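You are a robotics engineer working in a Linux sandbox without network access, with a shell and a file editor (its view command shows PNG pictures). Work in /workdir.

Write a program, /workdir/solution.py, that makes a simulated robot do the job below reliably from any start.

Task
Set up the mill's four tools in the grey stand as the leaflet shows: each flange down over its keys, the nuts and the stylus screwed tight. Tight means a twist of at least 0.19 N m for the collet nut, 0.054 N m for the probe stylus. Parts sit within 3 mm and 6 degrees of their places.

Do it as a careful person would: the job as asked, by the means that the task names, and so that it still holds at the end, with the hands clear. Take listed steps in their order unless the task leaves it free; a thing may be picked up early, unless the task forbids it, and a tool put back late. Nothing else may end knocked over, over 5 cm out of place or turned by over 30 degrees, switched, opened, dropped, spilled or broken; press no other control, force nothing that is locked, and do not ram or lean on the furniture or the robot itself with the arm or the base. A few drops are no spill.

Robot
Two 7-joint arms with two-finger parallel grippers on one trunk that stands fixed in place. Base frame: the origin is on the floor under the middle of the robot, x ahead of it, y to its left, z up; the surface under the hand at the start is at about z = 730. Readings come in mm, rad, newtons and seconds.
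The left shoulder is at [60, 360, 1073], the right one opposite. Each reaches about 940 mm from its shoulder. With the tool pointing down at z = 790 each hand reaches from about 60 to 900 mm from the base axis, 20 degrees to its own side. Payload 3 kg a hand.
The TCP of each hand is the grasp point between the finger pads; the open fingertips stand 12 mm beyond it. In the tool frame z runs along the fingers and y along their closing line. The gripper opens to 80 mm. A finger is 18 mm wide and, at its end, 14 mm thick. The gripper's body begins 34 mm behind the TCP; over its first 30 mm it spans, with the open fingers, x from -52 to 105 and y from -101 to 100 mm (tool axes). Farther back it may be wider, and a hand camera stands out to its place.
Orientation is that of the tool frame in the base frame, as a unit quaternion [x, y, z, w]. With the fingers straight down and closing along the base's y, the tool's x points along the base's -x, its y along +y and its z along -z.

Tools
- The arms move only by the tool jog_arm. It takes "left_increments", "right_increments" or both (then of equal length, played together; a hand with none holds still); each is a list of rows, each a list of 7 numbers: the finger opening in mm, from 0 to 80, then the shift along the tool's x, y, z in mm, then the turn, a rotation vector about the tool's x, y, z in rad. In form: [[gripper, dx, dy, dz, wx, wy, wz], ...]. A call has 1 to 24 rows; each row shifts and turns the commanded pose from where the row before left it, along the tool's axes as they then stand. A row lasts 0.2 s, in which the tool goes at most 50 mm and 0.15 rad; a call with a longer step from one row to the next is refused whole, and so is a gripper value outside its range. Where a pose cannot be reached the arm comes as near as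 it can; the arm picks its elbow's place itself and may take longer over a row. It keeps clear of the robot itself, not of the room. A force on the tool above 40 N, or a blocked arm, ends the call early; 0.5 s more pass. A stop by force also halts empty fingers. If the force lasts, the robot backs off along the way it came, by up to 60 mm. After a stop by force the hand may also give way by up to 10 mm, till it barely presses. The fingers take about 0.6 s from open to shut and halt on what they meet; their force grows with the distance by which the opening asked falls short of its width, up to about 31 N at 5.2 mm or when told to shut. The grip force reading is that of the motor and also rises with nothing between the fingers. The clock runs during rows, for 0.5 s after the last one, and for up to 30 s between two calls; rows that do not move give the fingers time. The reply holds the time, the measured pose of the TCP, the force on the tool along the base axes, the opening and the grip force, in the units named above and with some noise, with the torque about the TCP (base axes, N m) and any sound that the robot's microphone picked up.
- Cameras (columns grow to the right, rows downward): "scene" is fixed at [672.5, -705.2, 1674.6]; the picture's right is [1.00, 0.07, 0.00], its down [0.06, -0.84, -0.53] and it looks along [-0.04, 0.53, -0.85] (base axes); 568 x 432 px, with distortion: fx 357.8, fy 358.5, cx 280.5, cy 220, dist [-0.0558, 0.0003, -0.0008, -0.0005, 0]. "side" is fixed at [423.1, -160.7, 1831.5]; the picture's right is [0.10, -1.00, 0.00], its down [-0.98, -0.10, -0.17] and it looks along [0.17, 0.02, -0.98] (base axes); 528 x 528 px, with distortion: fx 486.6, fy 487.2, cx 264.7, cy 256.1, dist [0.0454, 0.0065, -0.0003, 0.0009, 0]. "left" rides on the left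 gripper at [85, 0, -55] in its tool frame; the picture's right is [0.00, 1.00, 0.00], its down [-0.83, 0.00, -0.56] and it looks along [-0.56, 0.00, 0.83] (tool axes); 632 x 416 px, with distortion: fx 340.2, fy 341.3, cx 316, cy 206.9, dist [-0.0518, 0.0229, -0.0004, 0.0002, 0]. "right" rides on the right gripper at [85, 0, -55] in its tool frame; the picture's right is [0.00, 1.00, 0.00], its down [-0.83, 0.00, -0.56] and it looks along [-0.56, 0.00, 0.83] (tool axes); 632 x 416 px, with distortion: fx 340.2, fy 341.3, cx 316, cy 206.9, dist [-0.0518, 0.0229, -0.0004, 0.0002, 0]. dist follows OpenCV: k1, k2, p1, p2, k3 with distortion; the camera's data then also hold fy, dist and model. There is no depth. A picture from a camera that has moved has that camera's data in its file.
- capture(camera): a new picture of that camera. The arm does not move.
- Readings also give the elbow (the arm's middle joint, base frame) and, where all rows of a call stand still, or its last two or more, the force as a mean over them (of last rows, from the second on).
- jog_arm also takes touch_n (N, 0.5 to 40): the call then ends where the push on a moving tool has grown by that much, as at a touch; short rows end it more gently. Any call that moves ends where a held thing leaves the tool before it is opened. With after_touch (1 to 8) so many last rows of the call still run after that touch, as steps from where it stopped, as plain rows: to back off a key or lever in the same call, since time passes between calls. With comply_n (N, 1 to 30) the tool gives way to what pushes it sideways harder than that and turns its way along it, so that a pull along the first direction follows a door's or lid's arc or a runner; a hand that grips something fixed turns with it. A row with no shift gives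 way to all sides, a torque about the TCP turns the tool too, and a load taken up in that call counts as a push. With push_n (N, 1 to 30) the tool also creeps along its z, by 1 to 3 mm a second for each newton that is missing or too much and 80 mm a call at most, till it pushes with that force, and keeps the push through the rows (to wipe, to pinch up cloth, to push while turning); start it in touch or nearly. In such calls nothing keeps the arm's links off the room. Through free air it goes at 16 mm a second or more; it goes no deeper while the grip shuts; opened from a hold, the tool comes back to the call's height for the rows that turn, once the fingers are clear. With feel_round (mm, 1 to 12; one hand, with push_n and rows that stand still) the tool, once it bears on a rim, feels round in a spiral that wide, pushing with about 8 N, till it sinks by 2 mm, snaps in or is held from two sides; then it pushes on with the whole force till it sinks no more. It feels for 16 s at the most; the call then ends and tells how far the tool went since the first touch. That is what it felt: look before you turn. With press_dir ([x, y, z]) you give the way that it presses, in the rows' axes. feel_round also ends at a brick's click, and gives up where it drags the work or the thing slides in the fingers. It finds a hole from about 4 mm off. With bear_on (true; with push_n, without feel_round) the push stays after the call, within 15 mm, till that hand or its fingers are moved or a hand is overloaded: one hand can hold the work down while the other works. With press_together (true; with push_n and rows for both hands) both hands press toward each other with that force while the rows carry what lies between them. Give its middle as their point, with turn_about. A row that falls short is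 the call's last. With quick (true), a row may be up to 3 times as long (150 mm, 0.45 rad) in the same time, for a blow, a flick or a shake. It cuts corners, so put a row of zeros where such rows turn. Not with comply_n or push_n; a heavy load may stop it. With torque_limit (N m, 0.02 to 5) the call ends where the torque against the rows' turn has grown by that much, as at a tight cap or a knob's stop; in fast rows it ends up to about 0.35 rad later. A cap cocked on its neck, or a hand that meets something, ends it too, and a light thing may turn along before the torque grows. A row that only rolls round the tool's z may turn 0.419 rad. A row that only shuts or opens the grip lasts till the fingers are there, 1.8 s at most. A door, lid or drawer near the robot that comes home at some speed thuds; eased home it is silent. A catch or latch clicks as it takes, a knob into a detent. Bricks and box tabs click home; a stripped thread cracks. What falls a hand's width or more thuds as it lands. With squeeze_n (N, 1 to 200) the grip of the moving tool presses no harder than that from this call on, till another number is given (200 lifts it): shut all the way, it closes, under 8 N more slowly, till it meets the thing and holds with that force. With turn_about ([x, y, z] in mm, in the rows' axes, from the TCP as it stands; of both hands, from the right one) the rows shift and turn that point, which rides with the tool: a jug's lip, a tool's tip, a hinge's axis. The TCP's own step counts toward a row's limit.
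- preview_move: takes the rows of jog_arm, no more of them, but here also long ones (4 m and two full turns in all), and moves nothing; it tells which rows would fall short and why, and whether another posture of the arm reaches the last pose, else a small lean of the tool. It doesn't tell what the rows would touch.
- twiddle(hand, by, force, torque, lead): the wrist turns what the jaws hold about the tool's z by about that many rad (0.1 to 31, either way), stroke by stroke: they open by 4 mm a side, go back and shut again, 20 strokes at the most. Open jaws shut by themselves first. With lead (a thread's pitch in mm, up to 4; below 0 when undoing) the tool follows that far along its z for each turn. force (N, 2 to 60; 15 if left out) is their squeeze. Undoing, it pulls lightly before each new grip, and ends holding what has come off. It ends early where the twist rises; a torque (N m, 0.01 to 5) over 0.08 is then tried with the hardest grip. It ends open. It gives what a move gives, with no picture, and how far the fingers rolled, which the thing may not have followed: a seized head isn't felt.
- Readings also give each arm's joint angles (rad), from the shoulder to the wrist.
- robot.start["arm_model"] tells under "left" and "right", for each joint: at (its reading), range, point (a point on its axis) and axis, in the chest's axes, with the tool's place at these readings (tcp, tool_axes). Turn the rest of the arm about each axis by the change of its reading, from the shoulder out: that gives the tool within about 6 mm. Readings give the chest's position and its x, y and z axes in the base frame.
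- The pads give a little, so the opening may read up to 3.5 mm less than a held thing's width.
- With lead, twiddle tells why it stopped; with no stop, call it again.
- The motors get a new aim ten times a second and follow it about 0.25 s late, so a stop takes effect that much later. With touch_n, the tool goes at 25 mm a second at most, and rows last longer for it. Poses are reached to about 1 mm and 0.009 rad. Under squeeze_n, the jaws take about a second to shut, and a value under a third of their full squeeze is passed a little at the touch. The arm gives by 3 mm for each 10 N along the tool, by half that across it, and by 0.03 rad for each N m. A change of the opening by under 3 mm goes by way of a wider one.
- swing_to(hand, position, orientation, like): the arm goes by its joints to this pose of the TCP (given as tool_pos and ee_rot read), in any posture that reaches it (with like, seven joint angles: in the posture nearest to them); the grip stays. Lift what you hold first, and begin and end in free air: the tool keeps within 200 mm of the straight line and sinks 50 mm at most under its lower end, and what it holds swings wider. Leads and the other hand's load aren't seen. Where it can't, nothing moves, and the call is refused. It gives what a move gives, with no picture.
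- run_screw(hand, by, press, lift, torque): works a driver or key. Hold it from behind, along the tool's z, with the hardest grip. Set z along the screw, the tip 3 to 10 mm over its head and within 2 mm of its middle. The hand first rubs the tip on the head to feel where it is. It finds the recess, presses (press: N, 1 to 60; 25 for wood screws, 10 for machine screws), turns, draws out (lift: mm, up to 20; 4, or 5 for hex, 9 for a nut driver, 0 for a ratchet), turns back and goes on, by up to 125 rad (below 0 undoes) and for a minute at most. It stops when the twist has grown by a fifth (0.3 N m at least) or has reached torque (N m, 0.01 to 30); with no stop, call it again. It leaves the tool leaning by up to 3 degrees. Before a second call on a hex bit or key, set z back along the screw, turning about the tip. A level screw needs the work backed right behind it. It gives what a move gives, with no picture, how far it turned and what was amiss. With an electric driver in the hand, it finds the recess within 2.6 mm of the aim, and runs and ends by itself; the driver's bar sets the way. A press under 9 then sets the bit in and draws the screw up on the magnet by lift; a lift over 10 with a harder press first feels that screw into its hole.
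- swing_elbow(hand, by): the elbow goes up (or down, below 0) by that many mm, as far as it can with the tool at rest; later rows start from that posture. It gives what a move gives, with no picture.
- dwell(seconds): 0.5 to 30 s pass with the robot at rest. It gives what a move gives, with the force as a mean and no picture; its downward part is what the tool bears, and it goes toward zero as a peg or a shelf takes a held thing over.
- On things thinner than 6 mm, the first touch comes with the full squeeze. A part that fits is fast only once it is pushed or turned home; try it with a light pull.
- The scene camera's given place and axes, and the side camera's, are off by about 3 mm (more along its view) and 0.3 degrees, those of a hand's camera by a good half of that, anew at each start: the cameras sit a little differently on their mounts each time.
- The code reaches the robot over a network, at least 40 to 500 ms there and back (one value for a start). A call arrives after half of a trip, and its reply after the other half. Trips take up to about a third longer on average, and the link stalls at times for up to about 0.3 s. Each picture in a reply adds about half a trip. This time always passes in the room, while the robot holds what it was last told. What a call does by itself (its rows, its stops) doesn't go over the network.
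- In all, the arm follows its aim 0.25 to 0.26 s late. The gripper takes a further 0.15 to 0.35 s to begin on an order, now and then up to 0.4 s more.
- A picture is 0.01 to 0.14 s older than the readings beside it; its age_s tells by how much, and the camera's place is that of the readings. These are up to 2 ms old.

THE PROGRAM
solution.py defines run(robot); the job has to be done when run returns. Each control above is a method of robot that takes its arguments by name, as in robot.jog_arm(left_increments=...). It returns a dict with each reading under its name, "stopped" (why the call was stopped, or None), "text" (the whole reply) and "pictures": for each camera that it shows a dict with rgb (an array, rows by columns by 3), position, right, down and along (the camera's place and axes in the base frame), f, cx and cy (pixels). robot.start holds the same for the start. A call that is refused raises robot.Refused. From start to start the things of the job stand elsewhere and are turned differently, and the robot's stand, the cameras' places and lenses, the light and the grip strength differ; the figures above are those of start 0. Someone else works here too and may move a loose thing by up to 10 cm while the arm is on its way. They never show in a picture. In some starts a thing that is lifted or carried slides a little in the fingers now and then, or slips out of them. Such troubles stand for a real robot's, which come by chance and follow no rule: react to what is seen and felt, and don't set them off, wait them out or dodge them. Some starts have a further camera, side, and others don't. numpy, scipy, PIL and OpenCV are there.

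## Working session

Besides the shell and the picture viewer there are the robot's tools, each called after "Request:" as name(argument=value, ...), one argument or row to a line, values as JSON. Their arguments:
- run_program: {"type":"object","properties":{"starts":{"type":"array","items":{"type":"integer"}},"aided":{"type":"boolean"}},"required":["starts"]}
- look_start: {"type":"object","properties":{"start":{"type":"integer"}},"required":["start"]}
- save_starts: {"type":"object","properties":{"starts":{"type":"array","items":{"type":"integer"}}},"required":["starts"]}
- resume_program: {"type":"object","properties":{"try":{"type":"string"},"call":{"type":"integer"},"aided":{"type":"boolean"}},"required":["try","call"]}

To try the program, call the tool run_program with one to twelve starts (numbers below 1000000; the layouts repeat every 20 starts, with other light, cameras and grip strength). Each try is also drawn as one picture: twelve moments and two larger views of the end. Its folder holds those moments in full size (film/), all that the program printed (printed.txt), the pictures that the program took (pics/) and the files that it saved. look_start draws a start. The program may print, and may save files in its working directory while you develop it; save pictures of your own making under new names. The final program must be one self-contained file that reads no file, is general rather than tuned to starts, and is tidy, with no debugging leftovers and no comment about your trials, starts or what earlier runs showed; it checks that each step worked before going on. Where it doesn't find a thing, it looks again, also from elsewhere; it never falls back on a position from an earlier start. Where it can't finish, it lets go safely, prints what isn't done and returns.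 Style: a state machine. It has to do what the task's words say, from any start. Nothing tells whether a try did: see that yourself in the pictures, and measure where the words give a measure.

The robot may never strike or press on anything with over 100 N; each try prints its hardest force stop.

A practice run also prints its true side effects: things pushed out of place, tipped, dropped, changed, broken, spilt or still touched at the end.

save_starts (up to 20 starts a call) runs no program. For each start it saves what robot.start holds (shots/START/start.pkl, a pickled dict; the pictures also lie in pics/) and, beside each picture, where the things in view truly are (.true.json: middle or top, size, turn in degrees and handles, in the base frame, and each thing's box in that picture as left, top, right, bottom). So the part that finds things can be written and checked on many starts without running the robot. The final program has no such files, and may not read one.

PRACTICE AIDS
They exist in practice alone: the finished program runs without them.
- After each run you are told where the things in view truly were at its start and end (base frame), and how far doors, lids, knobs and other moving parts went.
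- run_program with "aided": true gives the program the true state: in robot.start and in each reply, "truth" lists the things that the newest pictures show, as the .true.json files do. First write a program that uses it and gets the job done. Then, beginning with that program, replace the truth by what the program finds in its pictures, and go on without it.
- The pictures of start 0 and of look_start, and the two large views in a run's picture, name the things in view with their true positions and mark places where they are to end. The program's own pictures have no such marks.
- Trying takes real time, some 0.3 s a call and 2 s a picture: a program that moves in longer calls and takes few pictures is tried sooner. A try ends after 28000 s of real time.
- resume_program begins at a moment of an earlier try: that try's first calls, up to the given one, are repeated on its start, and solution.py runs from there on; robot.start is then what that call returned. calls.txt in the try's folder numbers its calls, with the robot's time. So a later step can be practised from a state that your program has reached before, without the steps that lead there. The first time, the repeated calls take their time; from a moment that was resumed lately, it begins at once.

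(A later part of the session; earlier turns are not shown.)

```bash
cd /workdir && cat src/h_job.py
```

```text
# ---------------------------------------------------------------- the state machine

ATTEMPTS = 30      # at one step of the leaflet
PROBES = [np.zeros(3)] + [radius * heading(angle) for radius, count in ((1.2, 6), (2.4, 10), (3.6, 14))
                          for angle in np.arange(count) * 360.0 / count]


class Job:
    """Each state does one thing, checks it, and returns the next state."""

    def __init__(self, robot):
        self.robot, self.arm, self.camera, self.world = robot, Arm(robot, "right"), Camera(), World()
        self.steps, self.undone = list(LEAFLET), []
        self.references, self.leads, self.tried, self.misses = [], [], [], []
        self.part = self.grip = self.hold = self.landing = self.resting_pose = None
        self.attempts = 0

    def run(self):
        state = self.survey
        while state:
            try:
                state = state()
            except (Trouble, self.robot.Refused) as trouble:
                print(f"Trouble in {state.__name__}{f' ({self.part.kind.name})' if self.part else ''}: {trouble}")
                state = self.finish if state == self.give_up or not self.part else self.recover

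    # ---- moving and looking

    @property
    def load(self):
        return self.hold.skin(self.part.solid) if self.arm.holding else None

    def surroundings(self, margin):
        """The relief of everything that is not in the hand."""
        return self.world.relief(without=self.part if self.arm.holding else None).widened(margin)

    def travel(self, *goals, stride=45):
        """Goes to the last pose by way of the others, as low as is safe."""
        arm, poses = self.arm, [self.arm.pose]
        opening = arm.opening if arm.holding else arm.grip
        for corner in route(arm.pose, list(goals), self.surroundings(12), opening, self.load):
            if np.linalg.norm(corner.place - poses[-1].place) > 0.01 or corner[1:] != poses[-1][1:]:
                poses += between(poses[-1], corner, stride)
        arm.move(poses[1:])

    def lower(self, pose, slack):
        """Brings the open hand down to the pose, gently, and at most `slack` mm short of it."""
        arm = self.arm
        outside = pose.shifted(self.world.stand.way_out(pose, hand_skin(round(arm.grip))))
        above = self.surroundings(12).above(outside, arm.grip, 3)
        self.travel(above.raised(15))
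        met = arm.approach(above, 6) or arm.feel([outside, pose], 6, stride=4)
        if met and np.linalg.norm(arm.pose.place - pose.place) > slack:
            raise Trouble("the fingers met something")

    def emerge(self):
        """Draws the hand and what it holds out from under the stand's plate. True if it was there."""
        arm, points = self.arm, hand_skin(round(self.arm.opening))
        shift = self.world.stand.way_out(arm.pose, np.r_[points, self.load] if arm.holding else points)
        if shift.any():
            arm.feel([arm.pose.shifted(shift).raised(3)], 22)
        return shift.any()

    def unwind(self):
        """Rises high over the bench, backing off first if need be, and takes up a roomy posture."""
        arm = self.arm
        for back in (0, 80):
            pose = arm.pose.shifted(-back * arm.pose.axes[2])
            high = pose.raised(max(0.0, self.world.bench + 330 - pose.place[2]))
            if not arm.play(between(arm.pose, pose, 30) + between(pose, high, 30)):
                break
        arm.swing_home()

    def take(self, width):
        """Closes the fingers on something of that width; with None, of any width."""
        arm = self.arm
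        arm.shut(width or self.part.kind.width)
        if not arm.holding or width and not -4 < arm.opening - width < 1.5:
            arm.holding = False
            raise Trouble("the fingers did not close on it")

    def let_go(self, opening):
        """Opens the fingers, and rises until they have room to open fully."""
        arm = self.arm
        arm.open(opening)
        self.hold = None
        self.emerge()
        clear = self.surroundings(12).above(arm.pose.raised(10), 80, 10)
        if not in_reach(clear.place, 15):
            clear = clear.shifted(40 * unit(SHOULDER - clear.place))
        arm.play(between(arm.pose, clear, 25))
        arm.grip = 80.0

    def look_from(self, pose):
        self.travel(pose)
        return self.arm.look(self.camera)

    def inspect(self, point, radius, distance=155):
        """Two close pictures of a thing, from different sides."""
        poses = viewpoints(point, radius, self.world.relief(), self.arm.pose.yaw, distance)
        return [self.look_from(pose) for pose in poses]

    # ---- getting to know the bench

    def survey(self):
        left, world = Arm(self.robot, "left"), self.world
        left.move(between(left.pose, Pose(np.array([450.0, 480.0, 1100.0]), 0.0, 0.0), 45))
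        for spots in (((600, -480), (600, -180), (590, 90)), ((480, 150), (480, -200), (480, -650), (720, -350))):
            for x, y in spots:
                pose = Pose(np.array([x, y, 1100.0]), 0.0, -20.0)
                self.arm.move(between(self.arm.pose, pose, 45))
                self.references.append((pose, self.arm.look(self.camera)))
            views = [view for _, view in self.references]
            self.camera.balance(views)
            self.camera.align(views)
            if all([find_fixture(fixture, views, world.bench) for fixture in (world.stand, world.rack, world.tray)]):
                world.stand.face(views)
                return self.calibrate
        raise Trouble("the stand, the rack or the tray was not found")

    def calibrate(self):
        """Feels the height of the stand, then fits the stand and the camera's mount to pictures from all sides."""
        arm, world, stand = self.arm, self.world, self.world.stand
        spot = Pose(to_base(stand.frame, np.array([0, -28, 12])), bearing(stand.frame.axes[1]), 0.0)
        arm.grip = 0.0
        arm.move(between(arm.pose, spot.raised(200), 45) + between(spot.raised(200), spot.raised(25), 45))
        if not arm.feel([spot.raised(-20)], 4, stride=2.5):
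            raise Trouble("the stand's top was not felt")
        world.rest_on(arm.frame.place[2] - 12.4 - stand.height)
        arm.grip = 80.0
        views = [view for _, view in self.references]
        views += [self.look_from(viewpoint(stand.frame.place, yaw, 195)) for yaw in steps(*yaw_range(spot.place), 100)]
        self.camera.align(views)
        fit = fit_edges(stand.outline, stand.frame, views, (5, 5, 0, 0, 0, 0.05), (3, 3, 3, 0.01, 0.01, 0.01),
                        (8, 6, 4, 3, 2, 2, 1.5, 1.5))
        if fit.support < 0.6:
            raise Trouble("the stand does not look as it should")
        stand.frame, self.camera.mount = fit.frame, fit.mount
        for fixture in (world.rack, world.tray):
            find_fixture(fixture, views, world.bench)
        return self.take_stock

    def take_stock(self):
        """Notes the parts that stand in the rack and the tray."""
        world = self.world
        for yaw in (60.0, -15.0):
            pose = viewpoint(world.tray.frame.place + 20 * UP, yaw, 240, -10.0)
            self.references.append((pose, self.look_from(pose)))
        for kind in sorted({part.kind for part in world.parts}, key=lambda kind: (-kind.solid.radius, kind.name)):
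            found = self.at_home(kind, [view for _, view in self.references])
            for part in (part for part in world.parts if part.kind is kind):
                for sighting in found:
                    if part.foot is None and sighting.score > LIKELY and not world.taken(sighting, part):
                        part.seen_as(sighting)
        world.holes = [circle_edges(part.at(part.kind.sink), part.solid.radius + 2, 3).points
                       for part in world.parts if part.kind.sink and part.foot is not None]
        return self.choose

    def at_home(self, kind, views):
        """Sightings of such a part standing in its rack or tray, in pictures taken from the reference poses."""
        fixture = self.world.home(kind)
        spans = [steps(-half, half, 2.5) for half in fixture.half - 8]
        centres = to_base(fixture.frame, grid(*spans, [kind.solid.length / 2 - kind.sink]))
        return sightings(kind.solid, centres, UP, kind.sink - 1, views[:-2] if kind in HOLDERS else views[-2:], STANDING, 8)

    # ---- finding the next part

    def choose(self):
        if not self.steps:
            return self.finish
        kind, pocket = self.steps.pop(0)
        goal = self.world.stand.pocket(pocket)
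        self.part = min((part for part in self.world.parts if part.kind is kind and part.pocket is None),
                        key=lambda part: np.inf if part.foot is None else np.linalg.norm(part.foot - goal))
        self.part.pocket, self.attempts, self.leads, self.tried, self.misses = pocket, 0, [], [], []
        return self.search if self.part.foot is None else self.locate

    def locate(self):
        """Takes a close look where the part is thought to be."""
        part = self.part
        views = self.inspect(part.middle, part.solid.radius)
        sighting = self.world.close_look(part, views)
        if sighting is None:
            self.misses.append(part.foot)
            self.attempts += 0.5
            return self.follow_lead if self.leads else self.search
        part.seen_as(sighting)
        if part.kind in HOLDERS and tilt(part.axis) < 6:
            part.slot = slot_bearing(part.foot, views)
        self.leads = []
        return self.judge

    def search(self):
        """Takes the survey's pictures again, and hunts for the part wherever they have changed."""
        part, world = self.part, self.world
        self.attempts += 3
        if self.attempts > ATTEMPTS:
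            return self.give_up
        part.foot = None
        views = [self.look_from(pose) for pose, _ in self.references]
        found = [sighting for sighting in self.at_home(part.kind, views) if sighting.score > LIKELY]
        for view, (_, earlier) in zip(views, self.references):
            world.heed_news(view, earlier, part)
        found += world.leads(part, views) + [self.in_place()]
        self.leads = []
        for sighting in sorted(found, key=self.promise, reverse=True):
            if not world.taken(sighting, part) and all(np.linalg.norm(sighting.foot - lead.foot) > 25 for lead in self.leads):
                self.leads.append(sighting)
        del self.leads[5:]
        return self.follow_lead

    def promise(self, lead):
        """The lead's score, less for each time that the hand has been there in vain."""
        misses = sum(np.linalg.norm(foot - lead.foot) < 20 for foot in self.misses)
        return lead.score * 0.8 ** (misses + len(self.tried_at(lead.foot, 20)))

    def follow_lead(self):
        self.part.seen_as(self.leads.pop(0))
        return self.locate

    def in_place(self):
        """The part as it would stand if it had just been put in its place."""
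        kind = self.part.kind
        return Sighting(LIKELY, self.world.centre(self.part.pocket) + kind.touch * UP, UP, kind.hidden - 1)

    def tried_at(self, foot, radius):
        """The hand's poses in this step's earlier grips on a part that was seen about here."""
        return [pose for earlier, pose in self.tried if np.linalg.norm(earlier - foot) < radius]

    def judge(self):
        """Decides from the part's pose what is left to do with it."""
        part, kind = self.part, self.part.kind
        offset = part.foot - self.world.centre(part.pocket)
        centred = np.linalg.norm(offset[:2]) < 2.5 and tilt(part.axis) < 4
        if centred and abs(offset[2] - kind.seat) < 2 and (part.tight or not kind.twist):
            part.placed = True
            return self.choose
        self.attempts += 1
        if self.attempts > ATTEMPTS:
            return self.give_up
        return self.screw if kind.twist and centred and offset[2] < kind.touch + 1.5 else self.grasp

    # ---- bringing it to its place

    def landings(self, relief, kind, hold, opening):
        stand = self.world.stand.frame
        return landings(relief, kind, hold, self.world.centre(self.part.pocket), bearing(stand.axes[0]), opening)

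    def reachable(self, plans, hold, *way):
        """The first of these landings that the arm can reach by way of those poses, with some room to spare."""
        kind, centre = self.part.kind, self.world.centre(self.part.pocket)
        feet = centre + np.outer([kind.mouth + 70, kind.touch - 15, kind.mouth + 70], UP)
        return next((plan for plan in plans if self.arm.can_reach(*way, *(hold.pose(foot, plan.yaw) for foot in feet))), None)

    def grips(self, style):
        """The grips of that style: the roomy ones first, those tried here later, and those tried twice not at all."""
        relief, tried = self.world.relief_round(self.part), [attitude(pose) for pose in self.tried_at(self.part.foot, 4)]
        for margin in (7, 4, 1.5):
            grips = (grip for grip in style(self.part, relief.widened(margin), margin) if tried.count(attitude(grip.pose)) < 2)
            yield from sorted(grips, key=lambda grip: 4 * tried.count(attitude(grip.pose)) - grip.merit)

    def direct_grip(self, style, kind):
        """A grip from which the part can go to its place, and the landing for it."""
        others, plans, unreachable = self.world.relief(without=self.part).widened(2), {}, set()
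        for grip in self.grips(style):
            hold = grip.hold
            alike = (round(hold.pitch), *np.rint(hold.foot), hold.slot, grip.opening)
            if alike not in plans:
                plans[alike] = self.landings(others, kind, hold, grip.opening)
            if plans[alike] and attitude(grip.pose) not in unreachable:
                if plan := self.reachable(plans[alike], hold, *visit(grip.pose)):
                    return grip, plan, grip.pose
                unreachable.add(attitude(grip.pose))
        return None

    def interim_grip(self, style):
        """A grip from which the part can be laid handier, and the pose that does so."""
        others, useless = self.world.relief(without=self.part).widened(8), set()
        for grip in self.grips(style):
            if (attitude(grip.pose), round(grip.hold.pitch)) not in useless:
                spot = laying(others, self.world, self.part, grip.hold, grip.opening)
                if spot and self.arm.can_reach(*visit(grip.pose), spot):
                    return grip, None, spot
                useless.add((attitude(grip.pose), round(grip.hold.pitch)))
        return None

    def plan_grip(self):
        kind = self.part.kind
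        plan = (self.direct_grip(end_grips, kind) or self.direct_grip(side_grips, kind)
                or kind.twist and self.direct_grip(side_grips, kind._replace(twist=0.0))
                or self.interim_grip(side_grips) or self.interim_grip(rough_grips))
        if not plan:
            raise Trouble("there is no room to grip it")
        return plan

    def grasp(self):
        self.grip, self.landing, self.resting_pose = self.plan_grip()
        self.tried.append((self.part.foot, self.grip.pose))
        self.arm.grip = self.grip.opening
        self.lower(self.grip.pose, 3)
        self.take(self.grip.width)
        self.hold = Hold.of(self.arm.frame, self.part.foot, self.part.axis, self.grip.hold.slot)
        return self.lift

    def lift(self):
        arm = self.arm
        if self.emerge() and self.landing:
            self.resting_pose = arm.pose.raised(-3)
        hangs = self.landing and self.part.kind in HOLDERS and self.hold.slot is None
        if hangs:
            self.hold = self.grip.hold
        if arm.feel([self.surroundings(3).above(arm.pose.raised(8), arm.opening, 8, self.load)], 22):
            arm.holding = False
            raise Trouble("it is stuck")
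        return self.straighten if hangs else self.carry if self.landing else self.set_down

    def straighten(self):
        """Finds out how a holder has come to hang in the fingers."""
        self.travel(self.surroundings(12).above(self.arm.pose._replace(roll=0.0), self.arm.opening, 15, self.load))
        self.check_hold(steps(-75, 75, 1.5))
        plans = self.landings(self.surroundings(2), self.part.kind, self.hold, self.grip.opening)
        self.landing = self.reachable(plans, self.hold)
        return self.carry if self.landing else self.set_down

    def carry(self):
        """Takes the part over its pocket; if it is upright, by way of the strip in front of the stand."""
        world, hold, opening, here = self.world, self.hold, self.arm.opening, self.arm.pose
        centre, relief = world.centre(self.part.pocket), self.surroundings(12)
        if np.linalg.norm((here.place - centre)[:2]) > 60 and tilt(self.part.axis) < 10:
            turning = world.lane(centre, self.part.solid)
            yaw = min((self.landing.yaw, bearing(world.stand.frame.axes[1])),
                      key=lambda yaw: max(0.0, -relief.room(hold.pose(turning + 15 * UP, yaw), opening)))
            first = Pose(world.lane(here.place, self.part.solid), yaw if abs(yaw - here.yaw) < 50 else here.yaw, 0.0)
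            way = [hold.pose(world.lane(pose.place, self.part.solid), pose.yaw)
                   for pose in [first] + between(first, Pose(turning, yaw, 0.0), 70, 90)]
            self.travel(*way[:-1], relief.above(way[-1], opening, 15, self.load))
        self.travel(relief.above(hold.pose(centre, self.landing.yaw), opening, 18, self.load), stride=22)
        return self.insert

    def check_hold(self, swings=(0.0,)):
        """Measures how far the part has slid along its axis, and by which of these angles it has swung."""
        solid, view = self.part.solid, self.arm.look(self.camera)
        holds, slides = [self.hold.swung(swing) for swing in swings], solid.length / 2 + steps(-16, 4, 0.5)[:, None]
        centres = np.concatenate([to_base(view.hand, hold.foot + slides * hold.axis) for hold in holds])
        axes = np.repeat([hold.axis @ view.hand.axes for hold in holds], len(slides), 0)
        for sighting in sightings(solid, centres, axes, -1, [view], HELD, 2)[:1]:
            hold = Hold.of(view.hand, sighting.foot, sighting.axis, self.hold.slot)
            if sighting.score > LIKELY and np.linalg.norm(hold.foot - self.hold.foot) > 2:
                self.hold = hold

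    def height(self):
        """How high the held part's foot is over the stand."""
        return to_base(self.arm.frame, self.hold.foot)[2] - self.world.stand.frame.place[2]

    def insert(self):
        """Lowers the part into its place, feeling round for the opening if it lands on the rim."""
        arm, kind, yaw = self.arm, self.part.kind, self.landing.yaw
        centre = self.world.centre(self.part.pocket)
        entry = self.hold.pose(centre + (kind.mouth + 4) * UP, yaw)
        if not arm.approach(entry.raised(arm.pose.place[2] - entry.place[2] - 8), 5):
            arm.approach(entry, 5)
        for shift in PROBES:
            foot = centre + shift + (kind.touch + self.landing.short - 5) * UP
            goal = Pose(foot - self.hold.foot @ arm.frame.axes, yaw, self.hold.pitch)
            arm.move([goal.raised(arm.pose.place[2] - goal.place[2])])
            arm.feel([goal], 4 + 2 * (kind in HOLDERS), stride=3.5)
            if self.height() > kind.touch + self.landing.short + 4 and not shift.any():
                self.check_hold()
            if self.entered(centre + shift):
                break
            arm.move(between(arm.pose, arm.pose.raised(4), 10))
        else:
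            raise Trouble("it does not go in")
        self.part.seen_as(self.in_place())
        if self.landing.turns:
            return self.screw
        self.let_go(self.grip.opening)
        return self.locate

    def entered(self, centre):
        """Works the part home from where it has touched. False if it stands on the rim instead."""
        arm, kind = self.arm, self.part.kind
        if self.landing.turns:
            if self.height() < kind.mouth + 2.5:
                self.turn_pressing(self.landing.last_yaw, 8, 2.5)
                if self.height() < kind.mouth - 2 or arm.feel([arm.pose.raised(3)], 4, stride=1.5):
                    return True
                arm.move(between(arm.pose, self.hold.pose(centre + (kind.mouth + 2) * UP, self.landing.yaw), 10))
            return False
        for swing in (-4, 4, 0) if kind in HOLDERS and self.hold.slot is not None else ():
            if kind.seat + 2.5 < self.height() < kind.seat + 12:
                self.turn_pressing(self.landing.yaw + swing, 0.9, 5)
        return self.height() < kind.caught

    def turn_pressing(self, yaw, pace, force):
        """Turns the held part round its axis while pressing it down."""
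        arm = self.arm
        foot = to_base(arm.aim, self.hold.foot)
        arm.play([self.hold.pose(foot, turn) for turn in steps(arm.pose.yaw, yaw, pace)[1:]], about=self.hold.foot,
                 push_n=force, press_dir=[float(value) for value in -self.hold.axis])

    def set_down(self):
        """Puts the part where it was taken from, or on a free spot."""
        arm, part, pose = self.arm, self.part, self.resting_pose
        self.travel(self.surroundings(3).above(pose, arm.opening, 15, self.load))
        arm.feel([pose.raised(-1)], 4)
        if pose is not self.grip.pose:
            part.seen_as(Sighting(0.0, to_base(pose, self.hold.foot), self.hold.axis @ pose.axes, -1))
        self.let_go(self.grip.opening)
        return self.locate

    # ---- screwing

    def plan_strokes(self):
        part, kind = self.part, self.part.kind
        foot = self.world.centre(part.pocket) + kind.seat * UP
        relief = self.world.relief(without=part).widened(2)
        for hold in screwing_holds(kind):
            for allowed in (1, 3.5, 6):
                plan = sweep(relief, hold, foot, kind.width + 11, allowed)
                if plan and self.arm.can_reach(hold.pose(foot, plan.yaw), hold.pose(foot, plan.last_yaw)):
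                    return hold, foot + plan.short * UP, plan
        raise Trouble("there is no room to turn it")

    def screw(self):
        """Turns the part stroke by stroke until it is tight."""
        arm, part, kind = self.arm, self.part, self.part.kind
        hold, foot, plan = self.plan_strokes()
        start, opening = hold.pose(foot, plan.yaw), kind.width + 11
        about, pace = (hold.foot, 8) if hold.pitch else (None, 17)
        arm.open(opening)
        self.hold = None
        self.lower(start, 2)
        for _ in range(math.ceil(7 * 360 / (plan.yaw - plan.last_yaw))):
            arm.settle(start)
            self.take(kind.width)
            stroke = [hold.pose(foot, yaw) for yaw in steps(plan.yaw, plan.last_yaw, pace)[1:]]
            if arm.play(stroke, about, torque_limit=max(0.1, kind.twist)):
                part.tight = self.tighten(hold, foot, plan.last_yaw)
            if part.tight:
                part.foot = foot - plan.short * UP
                self.let_go(opening)
                return self.locate
            arm.open(opening)
            arm.move([hold.pose(foot, yaw) for yaw in steps(arm.pose.yaw, plan.yaw, pace)])
        raise Trouble("it does not get tight")

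    def tighten(self, hold, foot, last_yaw):
        """Turns on in small steps. True once the part has twice borne a third more twist than is asked."""
        arm, wanted, borne = self.arm, 1.35 * self.part.kind.twist, 0
        for yaw in np.arange(arm.pose.yaw - 3, max(last_yaw, arm.pose.yaw - 65), -3):
            arm.move([hold.pose(foot, yaw)])
            borne += arm.reading("ft_torque")[2] > 0.7 * wanted and arm.twist() > wanted
            if borne == 2 or arm.reading("ft_torque")[2] > 2 * wanted + 0.05:
                return True
        return False

    # ---- mishaps, and the end

    def recover(self):
        """Puts down what is held, frees the hand, and looks for the part where it is likeliest to be."""
        arm, part = self.arm, self.part
        self.attempts += 1
        if self.attempts > ATTEMPTS:
            return self.give_up
        if arm.holding and self.hold:
            if arm.cramped:
                self.unwind()
            return self.set_down
        next_state = self.search if part.foot is None or len(self.tried_at(part.foot, 4)) > 1 else self.locate
        if self.hold and np.linalg.norm((arm.frame.place - self.in_place().foot)[:2]) < 40:
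            part.seen_as(self.in_place())
            next_state = self.locate
        elif self.hold and np.linalg.norm((arm.frame.place - self.grip.pose.place)[:2]) > 30:
            next_state = self.search
        self.let_go(max(arm.grip, arm.opening + 10))
        self.unwind()
        return next_state

    def give_up(self):
        """Leaves this step, and those that build on it, undone."""
        pocket = self.part.pocket
        self.undone += [(self.part.kind, pocket)] + [step for step in self.steps if step[1] == pocket]
        self.steps = [step for step in self.steps if step[1] != pocket]
        if self.arm.holding and self.hold:
            self.arm.feel([self.arm.pose.raised(-250)], 4)
        self.let_go(self.arm.opening + 10)
        return self.choose

    def finish(self):
        arm = self.arm
        arm.open(max(arm.grip, arm.opening + 8))
        arm.play(between(arm.pose, arm.pose.raised(max(10.0, self.world.bench + 300 - arm.pose.place[2])), 30))
        for kind, pocket in self.undone + self.steps:
            print(f"Not done: the {kind.name} of pocket {pocket + 1}")
        return None


def run(robot):
    Job(robot).run()
```

```bash
cd /workdir && cat src/f_arm.py src/g_plans.py
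```

```text
# ---------------------------------------------------------------- the arm

class Trouble(Exception):
    """A step did not go as planned."""


class Dropped(Trouble):
    """The held part has left the fingers."""


def between(start, end, stride, turn=8.0):
    """Poses from just after `start` to `end`, at most `stride` mm and `turn` degrees apart."""
    shift, turns = end.place - start.place, np.subtract(end[1:], start[1:])
    angle = math.hypot(turns[0], turns[1], turns[2]) + 0.4 * min(abs(turns[0]), abs(turns[1])) * bool(start.roll or end.roll)
    count = max(1, math.ceil(max(np.linalg.norm(shift) / stride, angle / turn)))
    return [Pose(start.place + share * shift, *(start[1:] + share * turns)) for share in np.arange(1, count + 1) / count]


def rows_through(frame, poses, grip):
    rows = []
    for pose in poses:
        turn = Rotation.from_matrix(frame.axes @ pose.axes.T).as_rotvec()
        rows.append([round(float(value), 6) for value in (grip, *to_local(frame, pose.place), *turn)])
        frame = pose
    return rows


def yaw_range(place):
    """The yaws that the right wrist can take over this place."""
    middle = bearing(place - SHOULDER) + 42
    return middle - 146, middle + 146


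def turnable(yaws, place):
    low, high = yaw_range(place)
    return yaws[(low <= yaws) & (yaws <= high)]


class Arm:
    """One arm. `aim` is its commanded pose, which rows count from; `frame` is the measured one."""
    STOPS = (("left the tool", "lost"), ("as much as was asked", "touch"), ("torque grew", "twist"))

    def __init__(self, robot, side):
        self.robot, self.side, self.reply = robot, side, robot.start
        self.grip, self.holding = 80.0, False
        self.aim, self.yaw = self.frame, 0.0

    def reading(self, name):
        return np.array(self.reply[f"{self.side}_{name}"], float)

    @property
    def frame(self):
        return Frame(self.reading("tool_pos"), Rotation.from_quat(self.reading("ee_rot")).as_matrix().T)

    @property
    def opening(self):
        return float(self.reading("opening"))

    @property
    def cramped(self):
        return "out of reach" in self.reply["text"]

    @property
    def pose(self):
        axes = self.aim.axes
        pitch, roll = np.degrees([math.atan2(-axes[0, 2], -axes[2, 2]), math.asin(axes[1, 2])]).round(6)
        return Pose(self.aim.place, self.yaw + wrap(bearing(axes[1]) - 90 - self.yaw), pitch, roll)

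    def jog(self, rows, **options):
        """Plays rows. Returns None, or why they ended early: lost, touch, twist or blocked."""
        self.reply = self.robot.jog_arm(**{f"{self.side}_increments": rows}, **options)
        if self.reply["stopped"] is None and not self.cramped:
            return None
        return next((name for words, name in self.STOPS if words in self.reply["text"]), "blocked")

    def play(self, poses, about=None, **options):
        """Goes through the poses, a row each. `about` is a tool-frame point that the rows only turn around."""
        for first in range(0, len(poses), 24):
            batch, start = poses[first:first + 24], self.aim
            rows = rows_through(start, batch, self.grip)
            if about is not None:
                rows = [[row[0], 0.0, 0.0, 0.0, *row[4:]] for row in rows]
                options["turn_about"] = [float(value) for value in about]
            stop = self.jog(rows, **options)
            self.aim, self.yaw = batch[-1], batch[-1].yaw
            if "push_n" in options:
                self.aim = self.aim._replace(place=self.frame.place)
            if stop:
                now = self.frame
                self.aim, self.yaw = now, max(batch, key=lambda pose: (pose.axes * now.axes).sum()).yaw
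                if stop == "touch":
                    way = [start] + batch
                    k = min(range(len(batch)), key=lambda k: np.linalg.norm(way[k].place + way[k + 1].place - 2 * now.place))
                    line = unit(way[k + 1].place - way[k].place)
                    self.aim = batch[k].shifted(line * ((now.place - batch[k].place) @ line))
            self.check_hold(stop)
            if stop:
                return stop
        return None

    def check_hold(self, stop):
        if self.holding and stop == "lost":
            self.jog([[0.0] * 7])
        if self.holding and self.opening < 2.5:
            self.holding = False
            raise Dropped("it slipped out of the fingers")

    def move(self, poses, **options):
        """As play, for a way that should be free."""
        stop = self.play(poses, **options)
        if stop:
            raise Trouble(f"the arm was stopped ({stop})")

    def feel(self, poses, force, stride=5.0):
        """Goes slowly by way of the poses. True if it touches something."""
        way = [self.pose]
        for pose in poses:
            way += between(way[-1], pose, stride)
        stop = self.play(way[1:], touch_n=force)
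        if stop not in (None, "touch"):
            raise Trouble(f"the arm was stopped ({stop})")
        return stop == "touch"

    def settle(self, pose):
        """Takes out the offset of the measured pose and goes to the given one; right only after a gentle, free move."""
        offset = self.frame.place - self.aim.place
        turn = Rotation.from_matrix(self.frame.axes.T @ self.aim.axes).as_rotvec()
        self.aim = Frame(self.aim.place + offset * (0.5 + 0.5 * ramp(np.abs(offset), 0.7, 1.5)),
                         self.aim.axes @ turned(turn * (0.3 + 0.7 * ramp(np.abs(turn), 0.005, 0.01))).T)
        self.move(between(self.pose, pose, 25))

    def approach(self, pose, force):
        """As feel, but ends exactly at the pose if the way is free."""
        if self.feel([pose], force):
            return True
        self.settle(pose)
        return False

    def swing_home(self):
        """Goes by the joints to a pose high over the bench, in the roomy posture of the start."""
        self.reply = self.robot.swing_to(hand=self.side, position=[500.0, -300.0, 1100.0], orientation=[0, 1, 0, 0],
                                         like=self.robot.start[f"{self.side}_joint angles"])
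        self.aim, self.yaw = self.frame, 0.0
        self.check_hold(None)

    def open(self, opening):
        self.grip, self.holding = float(min(opening, 80)), False
        self.jog([[self.grip] + [0.0] * 6])

    def shut(self, width):
        """Closes gently on a thing of that width, and then with the full force."""
        self.grip = 0.0
        if self.jog([[opening] + [0.0] * 6 for opening in (width + 3.0, width - 3.0, 0.0)]):
            self.jog([[0.0] * 7])
        self.holding = self.opening > 2.5

    def twist(self):
        """The torque about the vertical, averaged over a short rest."""
        readings = [self.reading("ft_torque")[2]]
        for _ in range(2):
            self.reply = self.robot.dwell(seconds=0.5)
            readings.append(self.reading("ft_torque")[2])
        return float(np.mean(readings))

    def can_reach(self, *poses):
        way = [self.pose]
        for pose in poses:
            way += between(way[-1], pose, 400, 60)
        try:
            reply = self.robot.preview_move(**{f"{self.side}_increments": rows_through(self.aim, way[1:], self.grip)})
        except self.robot.Refused:
            return False
        return "fall short" not in reply["text"]

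    def look(self, camera):
        return View(self.robot.capture(camera=self.side)["pictures"][self.side], camera, self.frame, self.opening)


# ---------------------------------------------------------------- plans

def taut(way):
    """The corners, after the first pose, of a string drawn tight over these evenly spaced poses."""
    heights = np.array([pose.place[2] for pose in way])
    excess = heights - np.linspace(heights[0], heights[-1], len(way))
    peak = excess.argmax()
    return taut(way[:peak + 1]) + taut(way[peak:]) if excess[peak] > 2 else way[-1:]


def route(start, goals, relief, opening, load=None):
    """The corners of the shortest way over the goals that keeps 15 mm above the relief, and on to the last goal."""
    corners = [start]
    for goal in goals:
        way = [relief.above(pose, opening, 15, load) for pose in corners[-1:] + between(corners[-1], goal, 8, 5)]
        corners += way[:1] + taut(way)
    return corners[1:] + goals[-1:]


def viewpoint(point, yaw, distance, pitch=0.0):
    """The pose from which the camera has the point in the middle of its picture."""
    pose = Pose(point, yaw, pitch)
    return pose.shifted(-(CAMERA_PLACE + distance * CAMERA_AXIS) @ pose.axes)


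def viewpoints(point, radius, relief, yaw, distance):
    """Two poses, the first near the given yaw, that show a thing from different sides."""
    roomy, options = relief.widened(12), []
    for turn in steps(*yaw_range(point), 15):
        for extra in range(0, 300, 15):
            pose = viewpoint(point, turn, distance + extra)
            if roomy.room(pose, 80) > 15:
                break
        blocked = relief.obstruction(point, radius, to_base(pose, CAMERA_PLACE))
        options.append((2 * extra + 1000 * bool(blocked) + 10 * blocked + 5000 * (not in_reach(pose.place, 25)), pose))
    first = min(options, key=lambda option: option[0] + abs(option[1].yaw - yaw))[1]
    others = [option for option in options if 70 < abs(option[1].yaw - first.yaw) < 150]
    return first, min(others, key=lambda option: option[0] + abs(option[1].yaw - first.yaw) + abs(option[1].yaw) / 4)[1]


class Hold(namedtuple("Hold", "foot axis slot")):
    """Where a held part is in the tool's frame; `slot` is the bearing of its slots less the hand's yaw."""

    @classmethod
    def of(cls, hand, foot, axis, slot=None):
        """The fingers centre the part and turn it square to their closing line."""
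        foot, axis = to_local(hand, foot), hand.axes @ axis
        height, square = -foot @ axis, unit(axis * [1, 0, 1])
        return cls((foot + height * axis) * [1, 0, 1] - height * square, square, slot)

    @property
    def pitch(self):
        """The pitch of the hand that stands the part upright."""
        pitch = math.degrees(math.atan2(-self.axis[0], -self.axis[2]))
        return pitch if abs(pitch) > 1.5 else 0.0

    def pose(self, foot, yaw, pitch=None):
        pose = Pose(foot, yaw, self.pitch if pitch is None else pitch)
        return pose.shifted(-self.foot @ pose.axes)

    def swung(self, degrees):
        """The hold after the part has swung round the line between the pads."""
        pivot, turn = self.foot + self.axis * ((PAD - self.foot) @ self.axis), turned([0, math.radians(degrees), 0])
        return self._replace(foot=pivot + turn @ (self.foot - pivot), axis=turn @ self.axis)

    def skin(self, solid):
        return to_base(Frame(self.foot, frame_along(self.axis, (0, 1, 0))), solid.skin(3))


Grip = namedtuple("Grip", "merit pose opening width hold")


def attitude(pose):
    return round(pose.yaw / 25), round(pose.pitch / 10), round(pose.roll / 10)


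def visit(pose):
    """The way down to the pose and up again."""
    return pose.raised(60), pose, pose.raised(60)


def pad_chord(hold, span):
    """How much of that span of the part's heights lies between the pads."""
    points = hold.foot + np.arange(*span, 0.5)[:, None] * hold.axis
    return 0.5 * np.sum((np.abs(points[:, 0]) < 9) & (points[:, 2] > -6) & (points[:, 2] < 12))


def end_grips(part, relief, margin):
    """Grips from beyond the part's top, along its axis. They keep the fingers over a holder's slots or between them."""
    opening, axis = min(80, part.kind.width + 2 * margin + 3), part.axis
    yaws = bearing(axis) + 10 * np.arange(-45, 45) if part.slot is None else part.slot + 15 + 30 * np.arange(-18, 18)
    for yaw in turnable(yaws, part.foot):
        ahead, aside = -axis @ heading(yaw), -axis @ heading(yaw + 90)
        pitch, roll = np.degrees([math.atan2(ahead, math.hypot(aside, axis[2])), math.atan2(aside, axis[2])])
        pose = Pose(part.at(part.kind.grip), yaw, pitch, roll)
        if -50 <= pitch <= 30 and abs(roll) < 30 and relief.room(pose, opening) > 0.5:
            hold = Hold.of(pose, part.foot, axis, None if part.slot is None else part.slot - yaw)
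            yield Grip(-0.5 * abs(roll) - 0.005 * abs(yaw - 20), pose, opening, part.kind.width, hold)


def side_grips(part, relief, margin):
    """Grips across the part's body. A holder that is lifted like this swings down."""
    kind, heavy = part.kind, part.kind in HOLDERS
    yaws = turnable(bearing(part.axis) + 8 * np.arange(-60, 60), part.foot)
    for yaw, roll in grid(yaws, (0, -15, 15, -25, 25) if heavy else [0]):
        askew = abs(part.axis @ Pose(0, yaw, 0, roll).axes[1])
        opening = 80 if roll else min(80, kind.width + 2 * margin + 3)
        places = grid(np.arange(-55.0, 31.0, 5), steps(kind.body[0] + 3, kind.body[1] + 6 * (not heavy), 4))
        for pitch, height in places if askew < 0.15 else ():
            pose = Pose(part.at(height), yaw, pitch, roll)
            pose = pose.shifted(-5 * pose.axes[2])
            raised = max(0.0, 0.7 - relief.room(pose, opening))
            pose = pose.raised(raised)
            hold = Hold.of(pose, part.foot, part.axis)
            chord = pad_chord(hold, kind.body)
            if chord >= 5 and (raised < 3 or not heavy):
                merit = (min(chord, 12) - 30 * askew - 0.005 * abs(yaw - 20) - 0.03 * abs(pitch) - 0.1 * abs(roll)
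                         - 0.08 * abs(hold.pitch) - (0.4 if heavy else 0.05) * abs(height - np.mean(kind.body)))
                if heavy:
                    hold = Hold.of(pose._replace(roll=0.0), part.at(height) - height * UP, UP)
                yield Grip(merit, pose, opening, kind.width, hold)


def rough_grips(part, relief, margin):
    """Grips anywhere on a lying part, which may turn it as they close: good only for laying it somewhere else."""
    solid = part.solid
    for yaw in turnable(np.arange(-360.0, 360, 10), part.foot) if 45 < tilt(part.axis) < 135 else ():
        askew = abs(part.axis @ heading(yaw + 90))
        for pitch, height in grid((-40, -20, 0, 15, 30), steps(2, solid.length - 2, solid.length / 12)):
            pose = Pose(part.at(height), yaw, pitch)
            pose = pose.shifted(-5 * pose.axes[2])
            pose = pose.raised(max(0.0, 0.7 - relief.room(pose, 80)))
            hold = Hold.of(pose, part.foot, part.axis)
            chord = pad_chord(hold, (0, solid.length))
            if chord >= 5 and askew < 0.99:
                merit = min(chord, 12) - 8 * askew - 0.03 * abs(pitch) - 12 * abs(height / solid.length - 0.5)
                yield Grip(merit, pose, 80, None, hold)


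class Landing(namedtuple("Landing", "yaw last_yaw short")):
    """The hand's yaw as it arrives and after turning the part, and by how much it stays too high."""

    @property
    def turns(self):
        return self.yaw != self.last_yaw


def shortfalls(relief, hold, foot, yaws, opening):
    """For each yaw: by how much the hand is kept from bringing the upright part's foot to this point."""
    return np.array([max(0.0, 1.8 - relief.room(hold.pose(foot, yaw), opening)) for yaw in yaws])


def sweep(relief, hold, foot, opening, allowed):
    """The widest turn that the hand can make round the upright part, at most `allowed` mm too high."""
    yaws = steps(*yaw_range(foot), 4)
    short = shortfalls(relief, hold, foot, yaws, opening)
    runs, count = ndimage.label(short <= allowed)
    best = max((runs == run for run in range(1, count + 1)), default=None,
               key=lambda run: np.ptp(yaws[run]) - 0.2 * abs(yaws[run].mean()))
    if best is None or np.ptp(yaws[best]) < 45:
        return None
    return Landing(yaws[best].max(), yaws[best].min(), short[best].max())


def landings(relief, kind, hold, centre, key_bearing, opening):
    """Up to three ways in which the hand can bring a part, held like this, to its place; the handiest first."""
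    foot, found = centre + kind.touch * UP, []
    if not (abs(hold.pitch) < 47 if kind.twist else -66 < hold.pitch < 92):
        return []
    if kind.twist:
        turn = sweep(relief, hold, foot, opening, 0.0)
        return [turn._replace(yaw=min(turn.yaw, turn.last_yaw + 120))] if turn else []
    yaws = steps(*yaw_range(centre), 10) if hold.slot is None else key_bearing - hold.slot + 180 * np.arange(-4, 5)
    yaws = turnable(yaws, centre)
    handy = bearing(centre - SHOULDER) + 180 * (hold.pitch < 0) if abs(hold.pitch) > 20 else 0.0
    short = shortfalls(relief, hold, foot, yaws, opening)
    for k in np.argsort(short + 0.02 * np.abs(yaws - handy)):
        if short[k] < min(12, kind.caught - kind.touch - 1) and all(abs(yaws[k] - other.yaw) > 35 for other in found):
            found.append(Landing(yaws[k], yaws[k], short[k]))
    return found[:3]


def screwing_holds(kind):
    """The grips for turning a part that stands on its thread, the handiest first."""
    for pitch in (0.0, -35.0, -40.0, 40.0):
        pose = Pose(UP * (kind.body[1] - 4 if pitch else kind.grip), 0.0, pitch)
        yield Hold.of(pose.shifted(-8 * pose.axes[2]) if pitch else pose, np.zeros(3), UP)


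def laying(relief, world, part, hold, opening):
    """A pose that lays the held part on a free spot where it can be gripped well; None if there is none."""
    pitch, options = min((wrap(hold.pitch + side) for side in (-90, 90)), key=abs), []
    load, middle = hold.skin(part.solid), hold.foot + hold.axis * part.solid.length / 2
    for pocket in (2, 3, 1) if -62 < pitch < 38 else ():
        spot = world.lane(world.stand.pocket(pocket), part.solid)
        for yaw in steps(*yaw_range(spot), 15):
            pose = Pose(spot, yaw, float(np.clip(pitch, -55, 35)))
            pose = pose.shifted(-middle @ pose.axes)
            pose = pose.raised(-relief.room(pose, opening, load))
            fall = to_base(pose, load)[:, 2].min() - world.bench
            backward = hold.axis @ pose.axes @ world.stand.frame.axes[1]
            if fall < 10:
                options.append((fall - 4 * abs(backward) + 2 * backward, fall, pose))
    for _, fall, pose in sorted(options, key=lambda option: option[0]):
        laid = Part(part.kind)
        laid.foot, laid.axis = to_base(pose, hold.foot) - fall * UP, hold.axis @ pose.axes
        if any(-66 < grip.hold.pitch < 82 for grip in side_grips(laid, relief, 4)):
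            return pose
    return None
```

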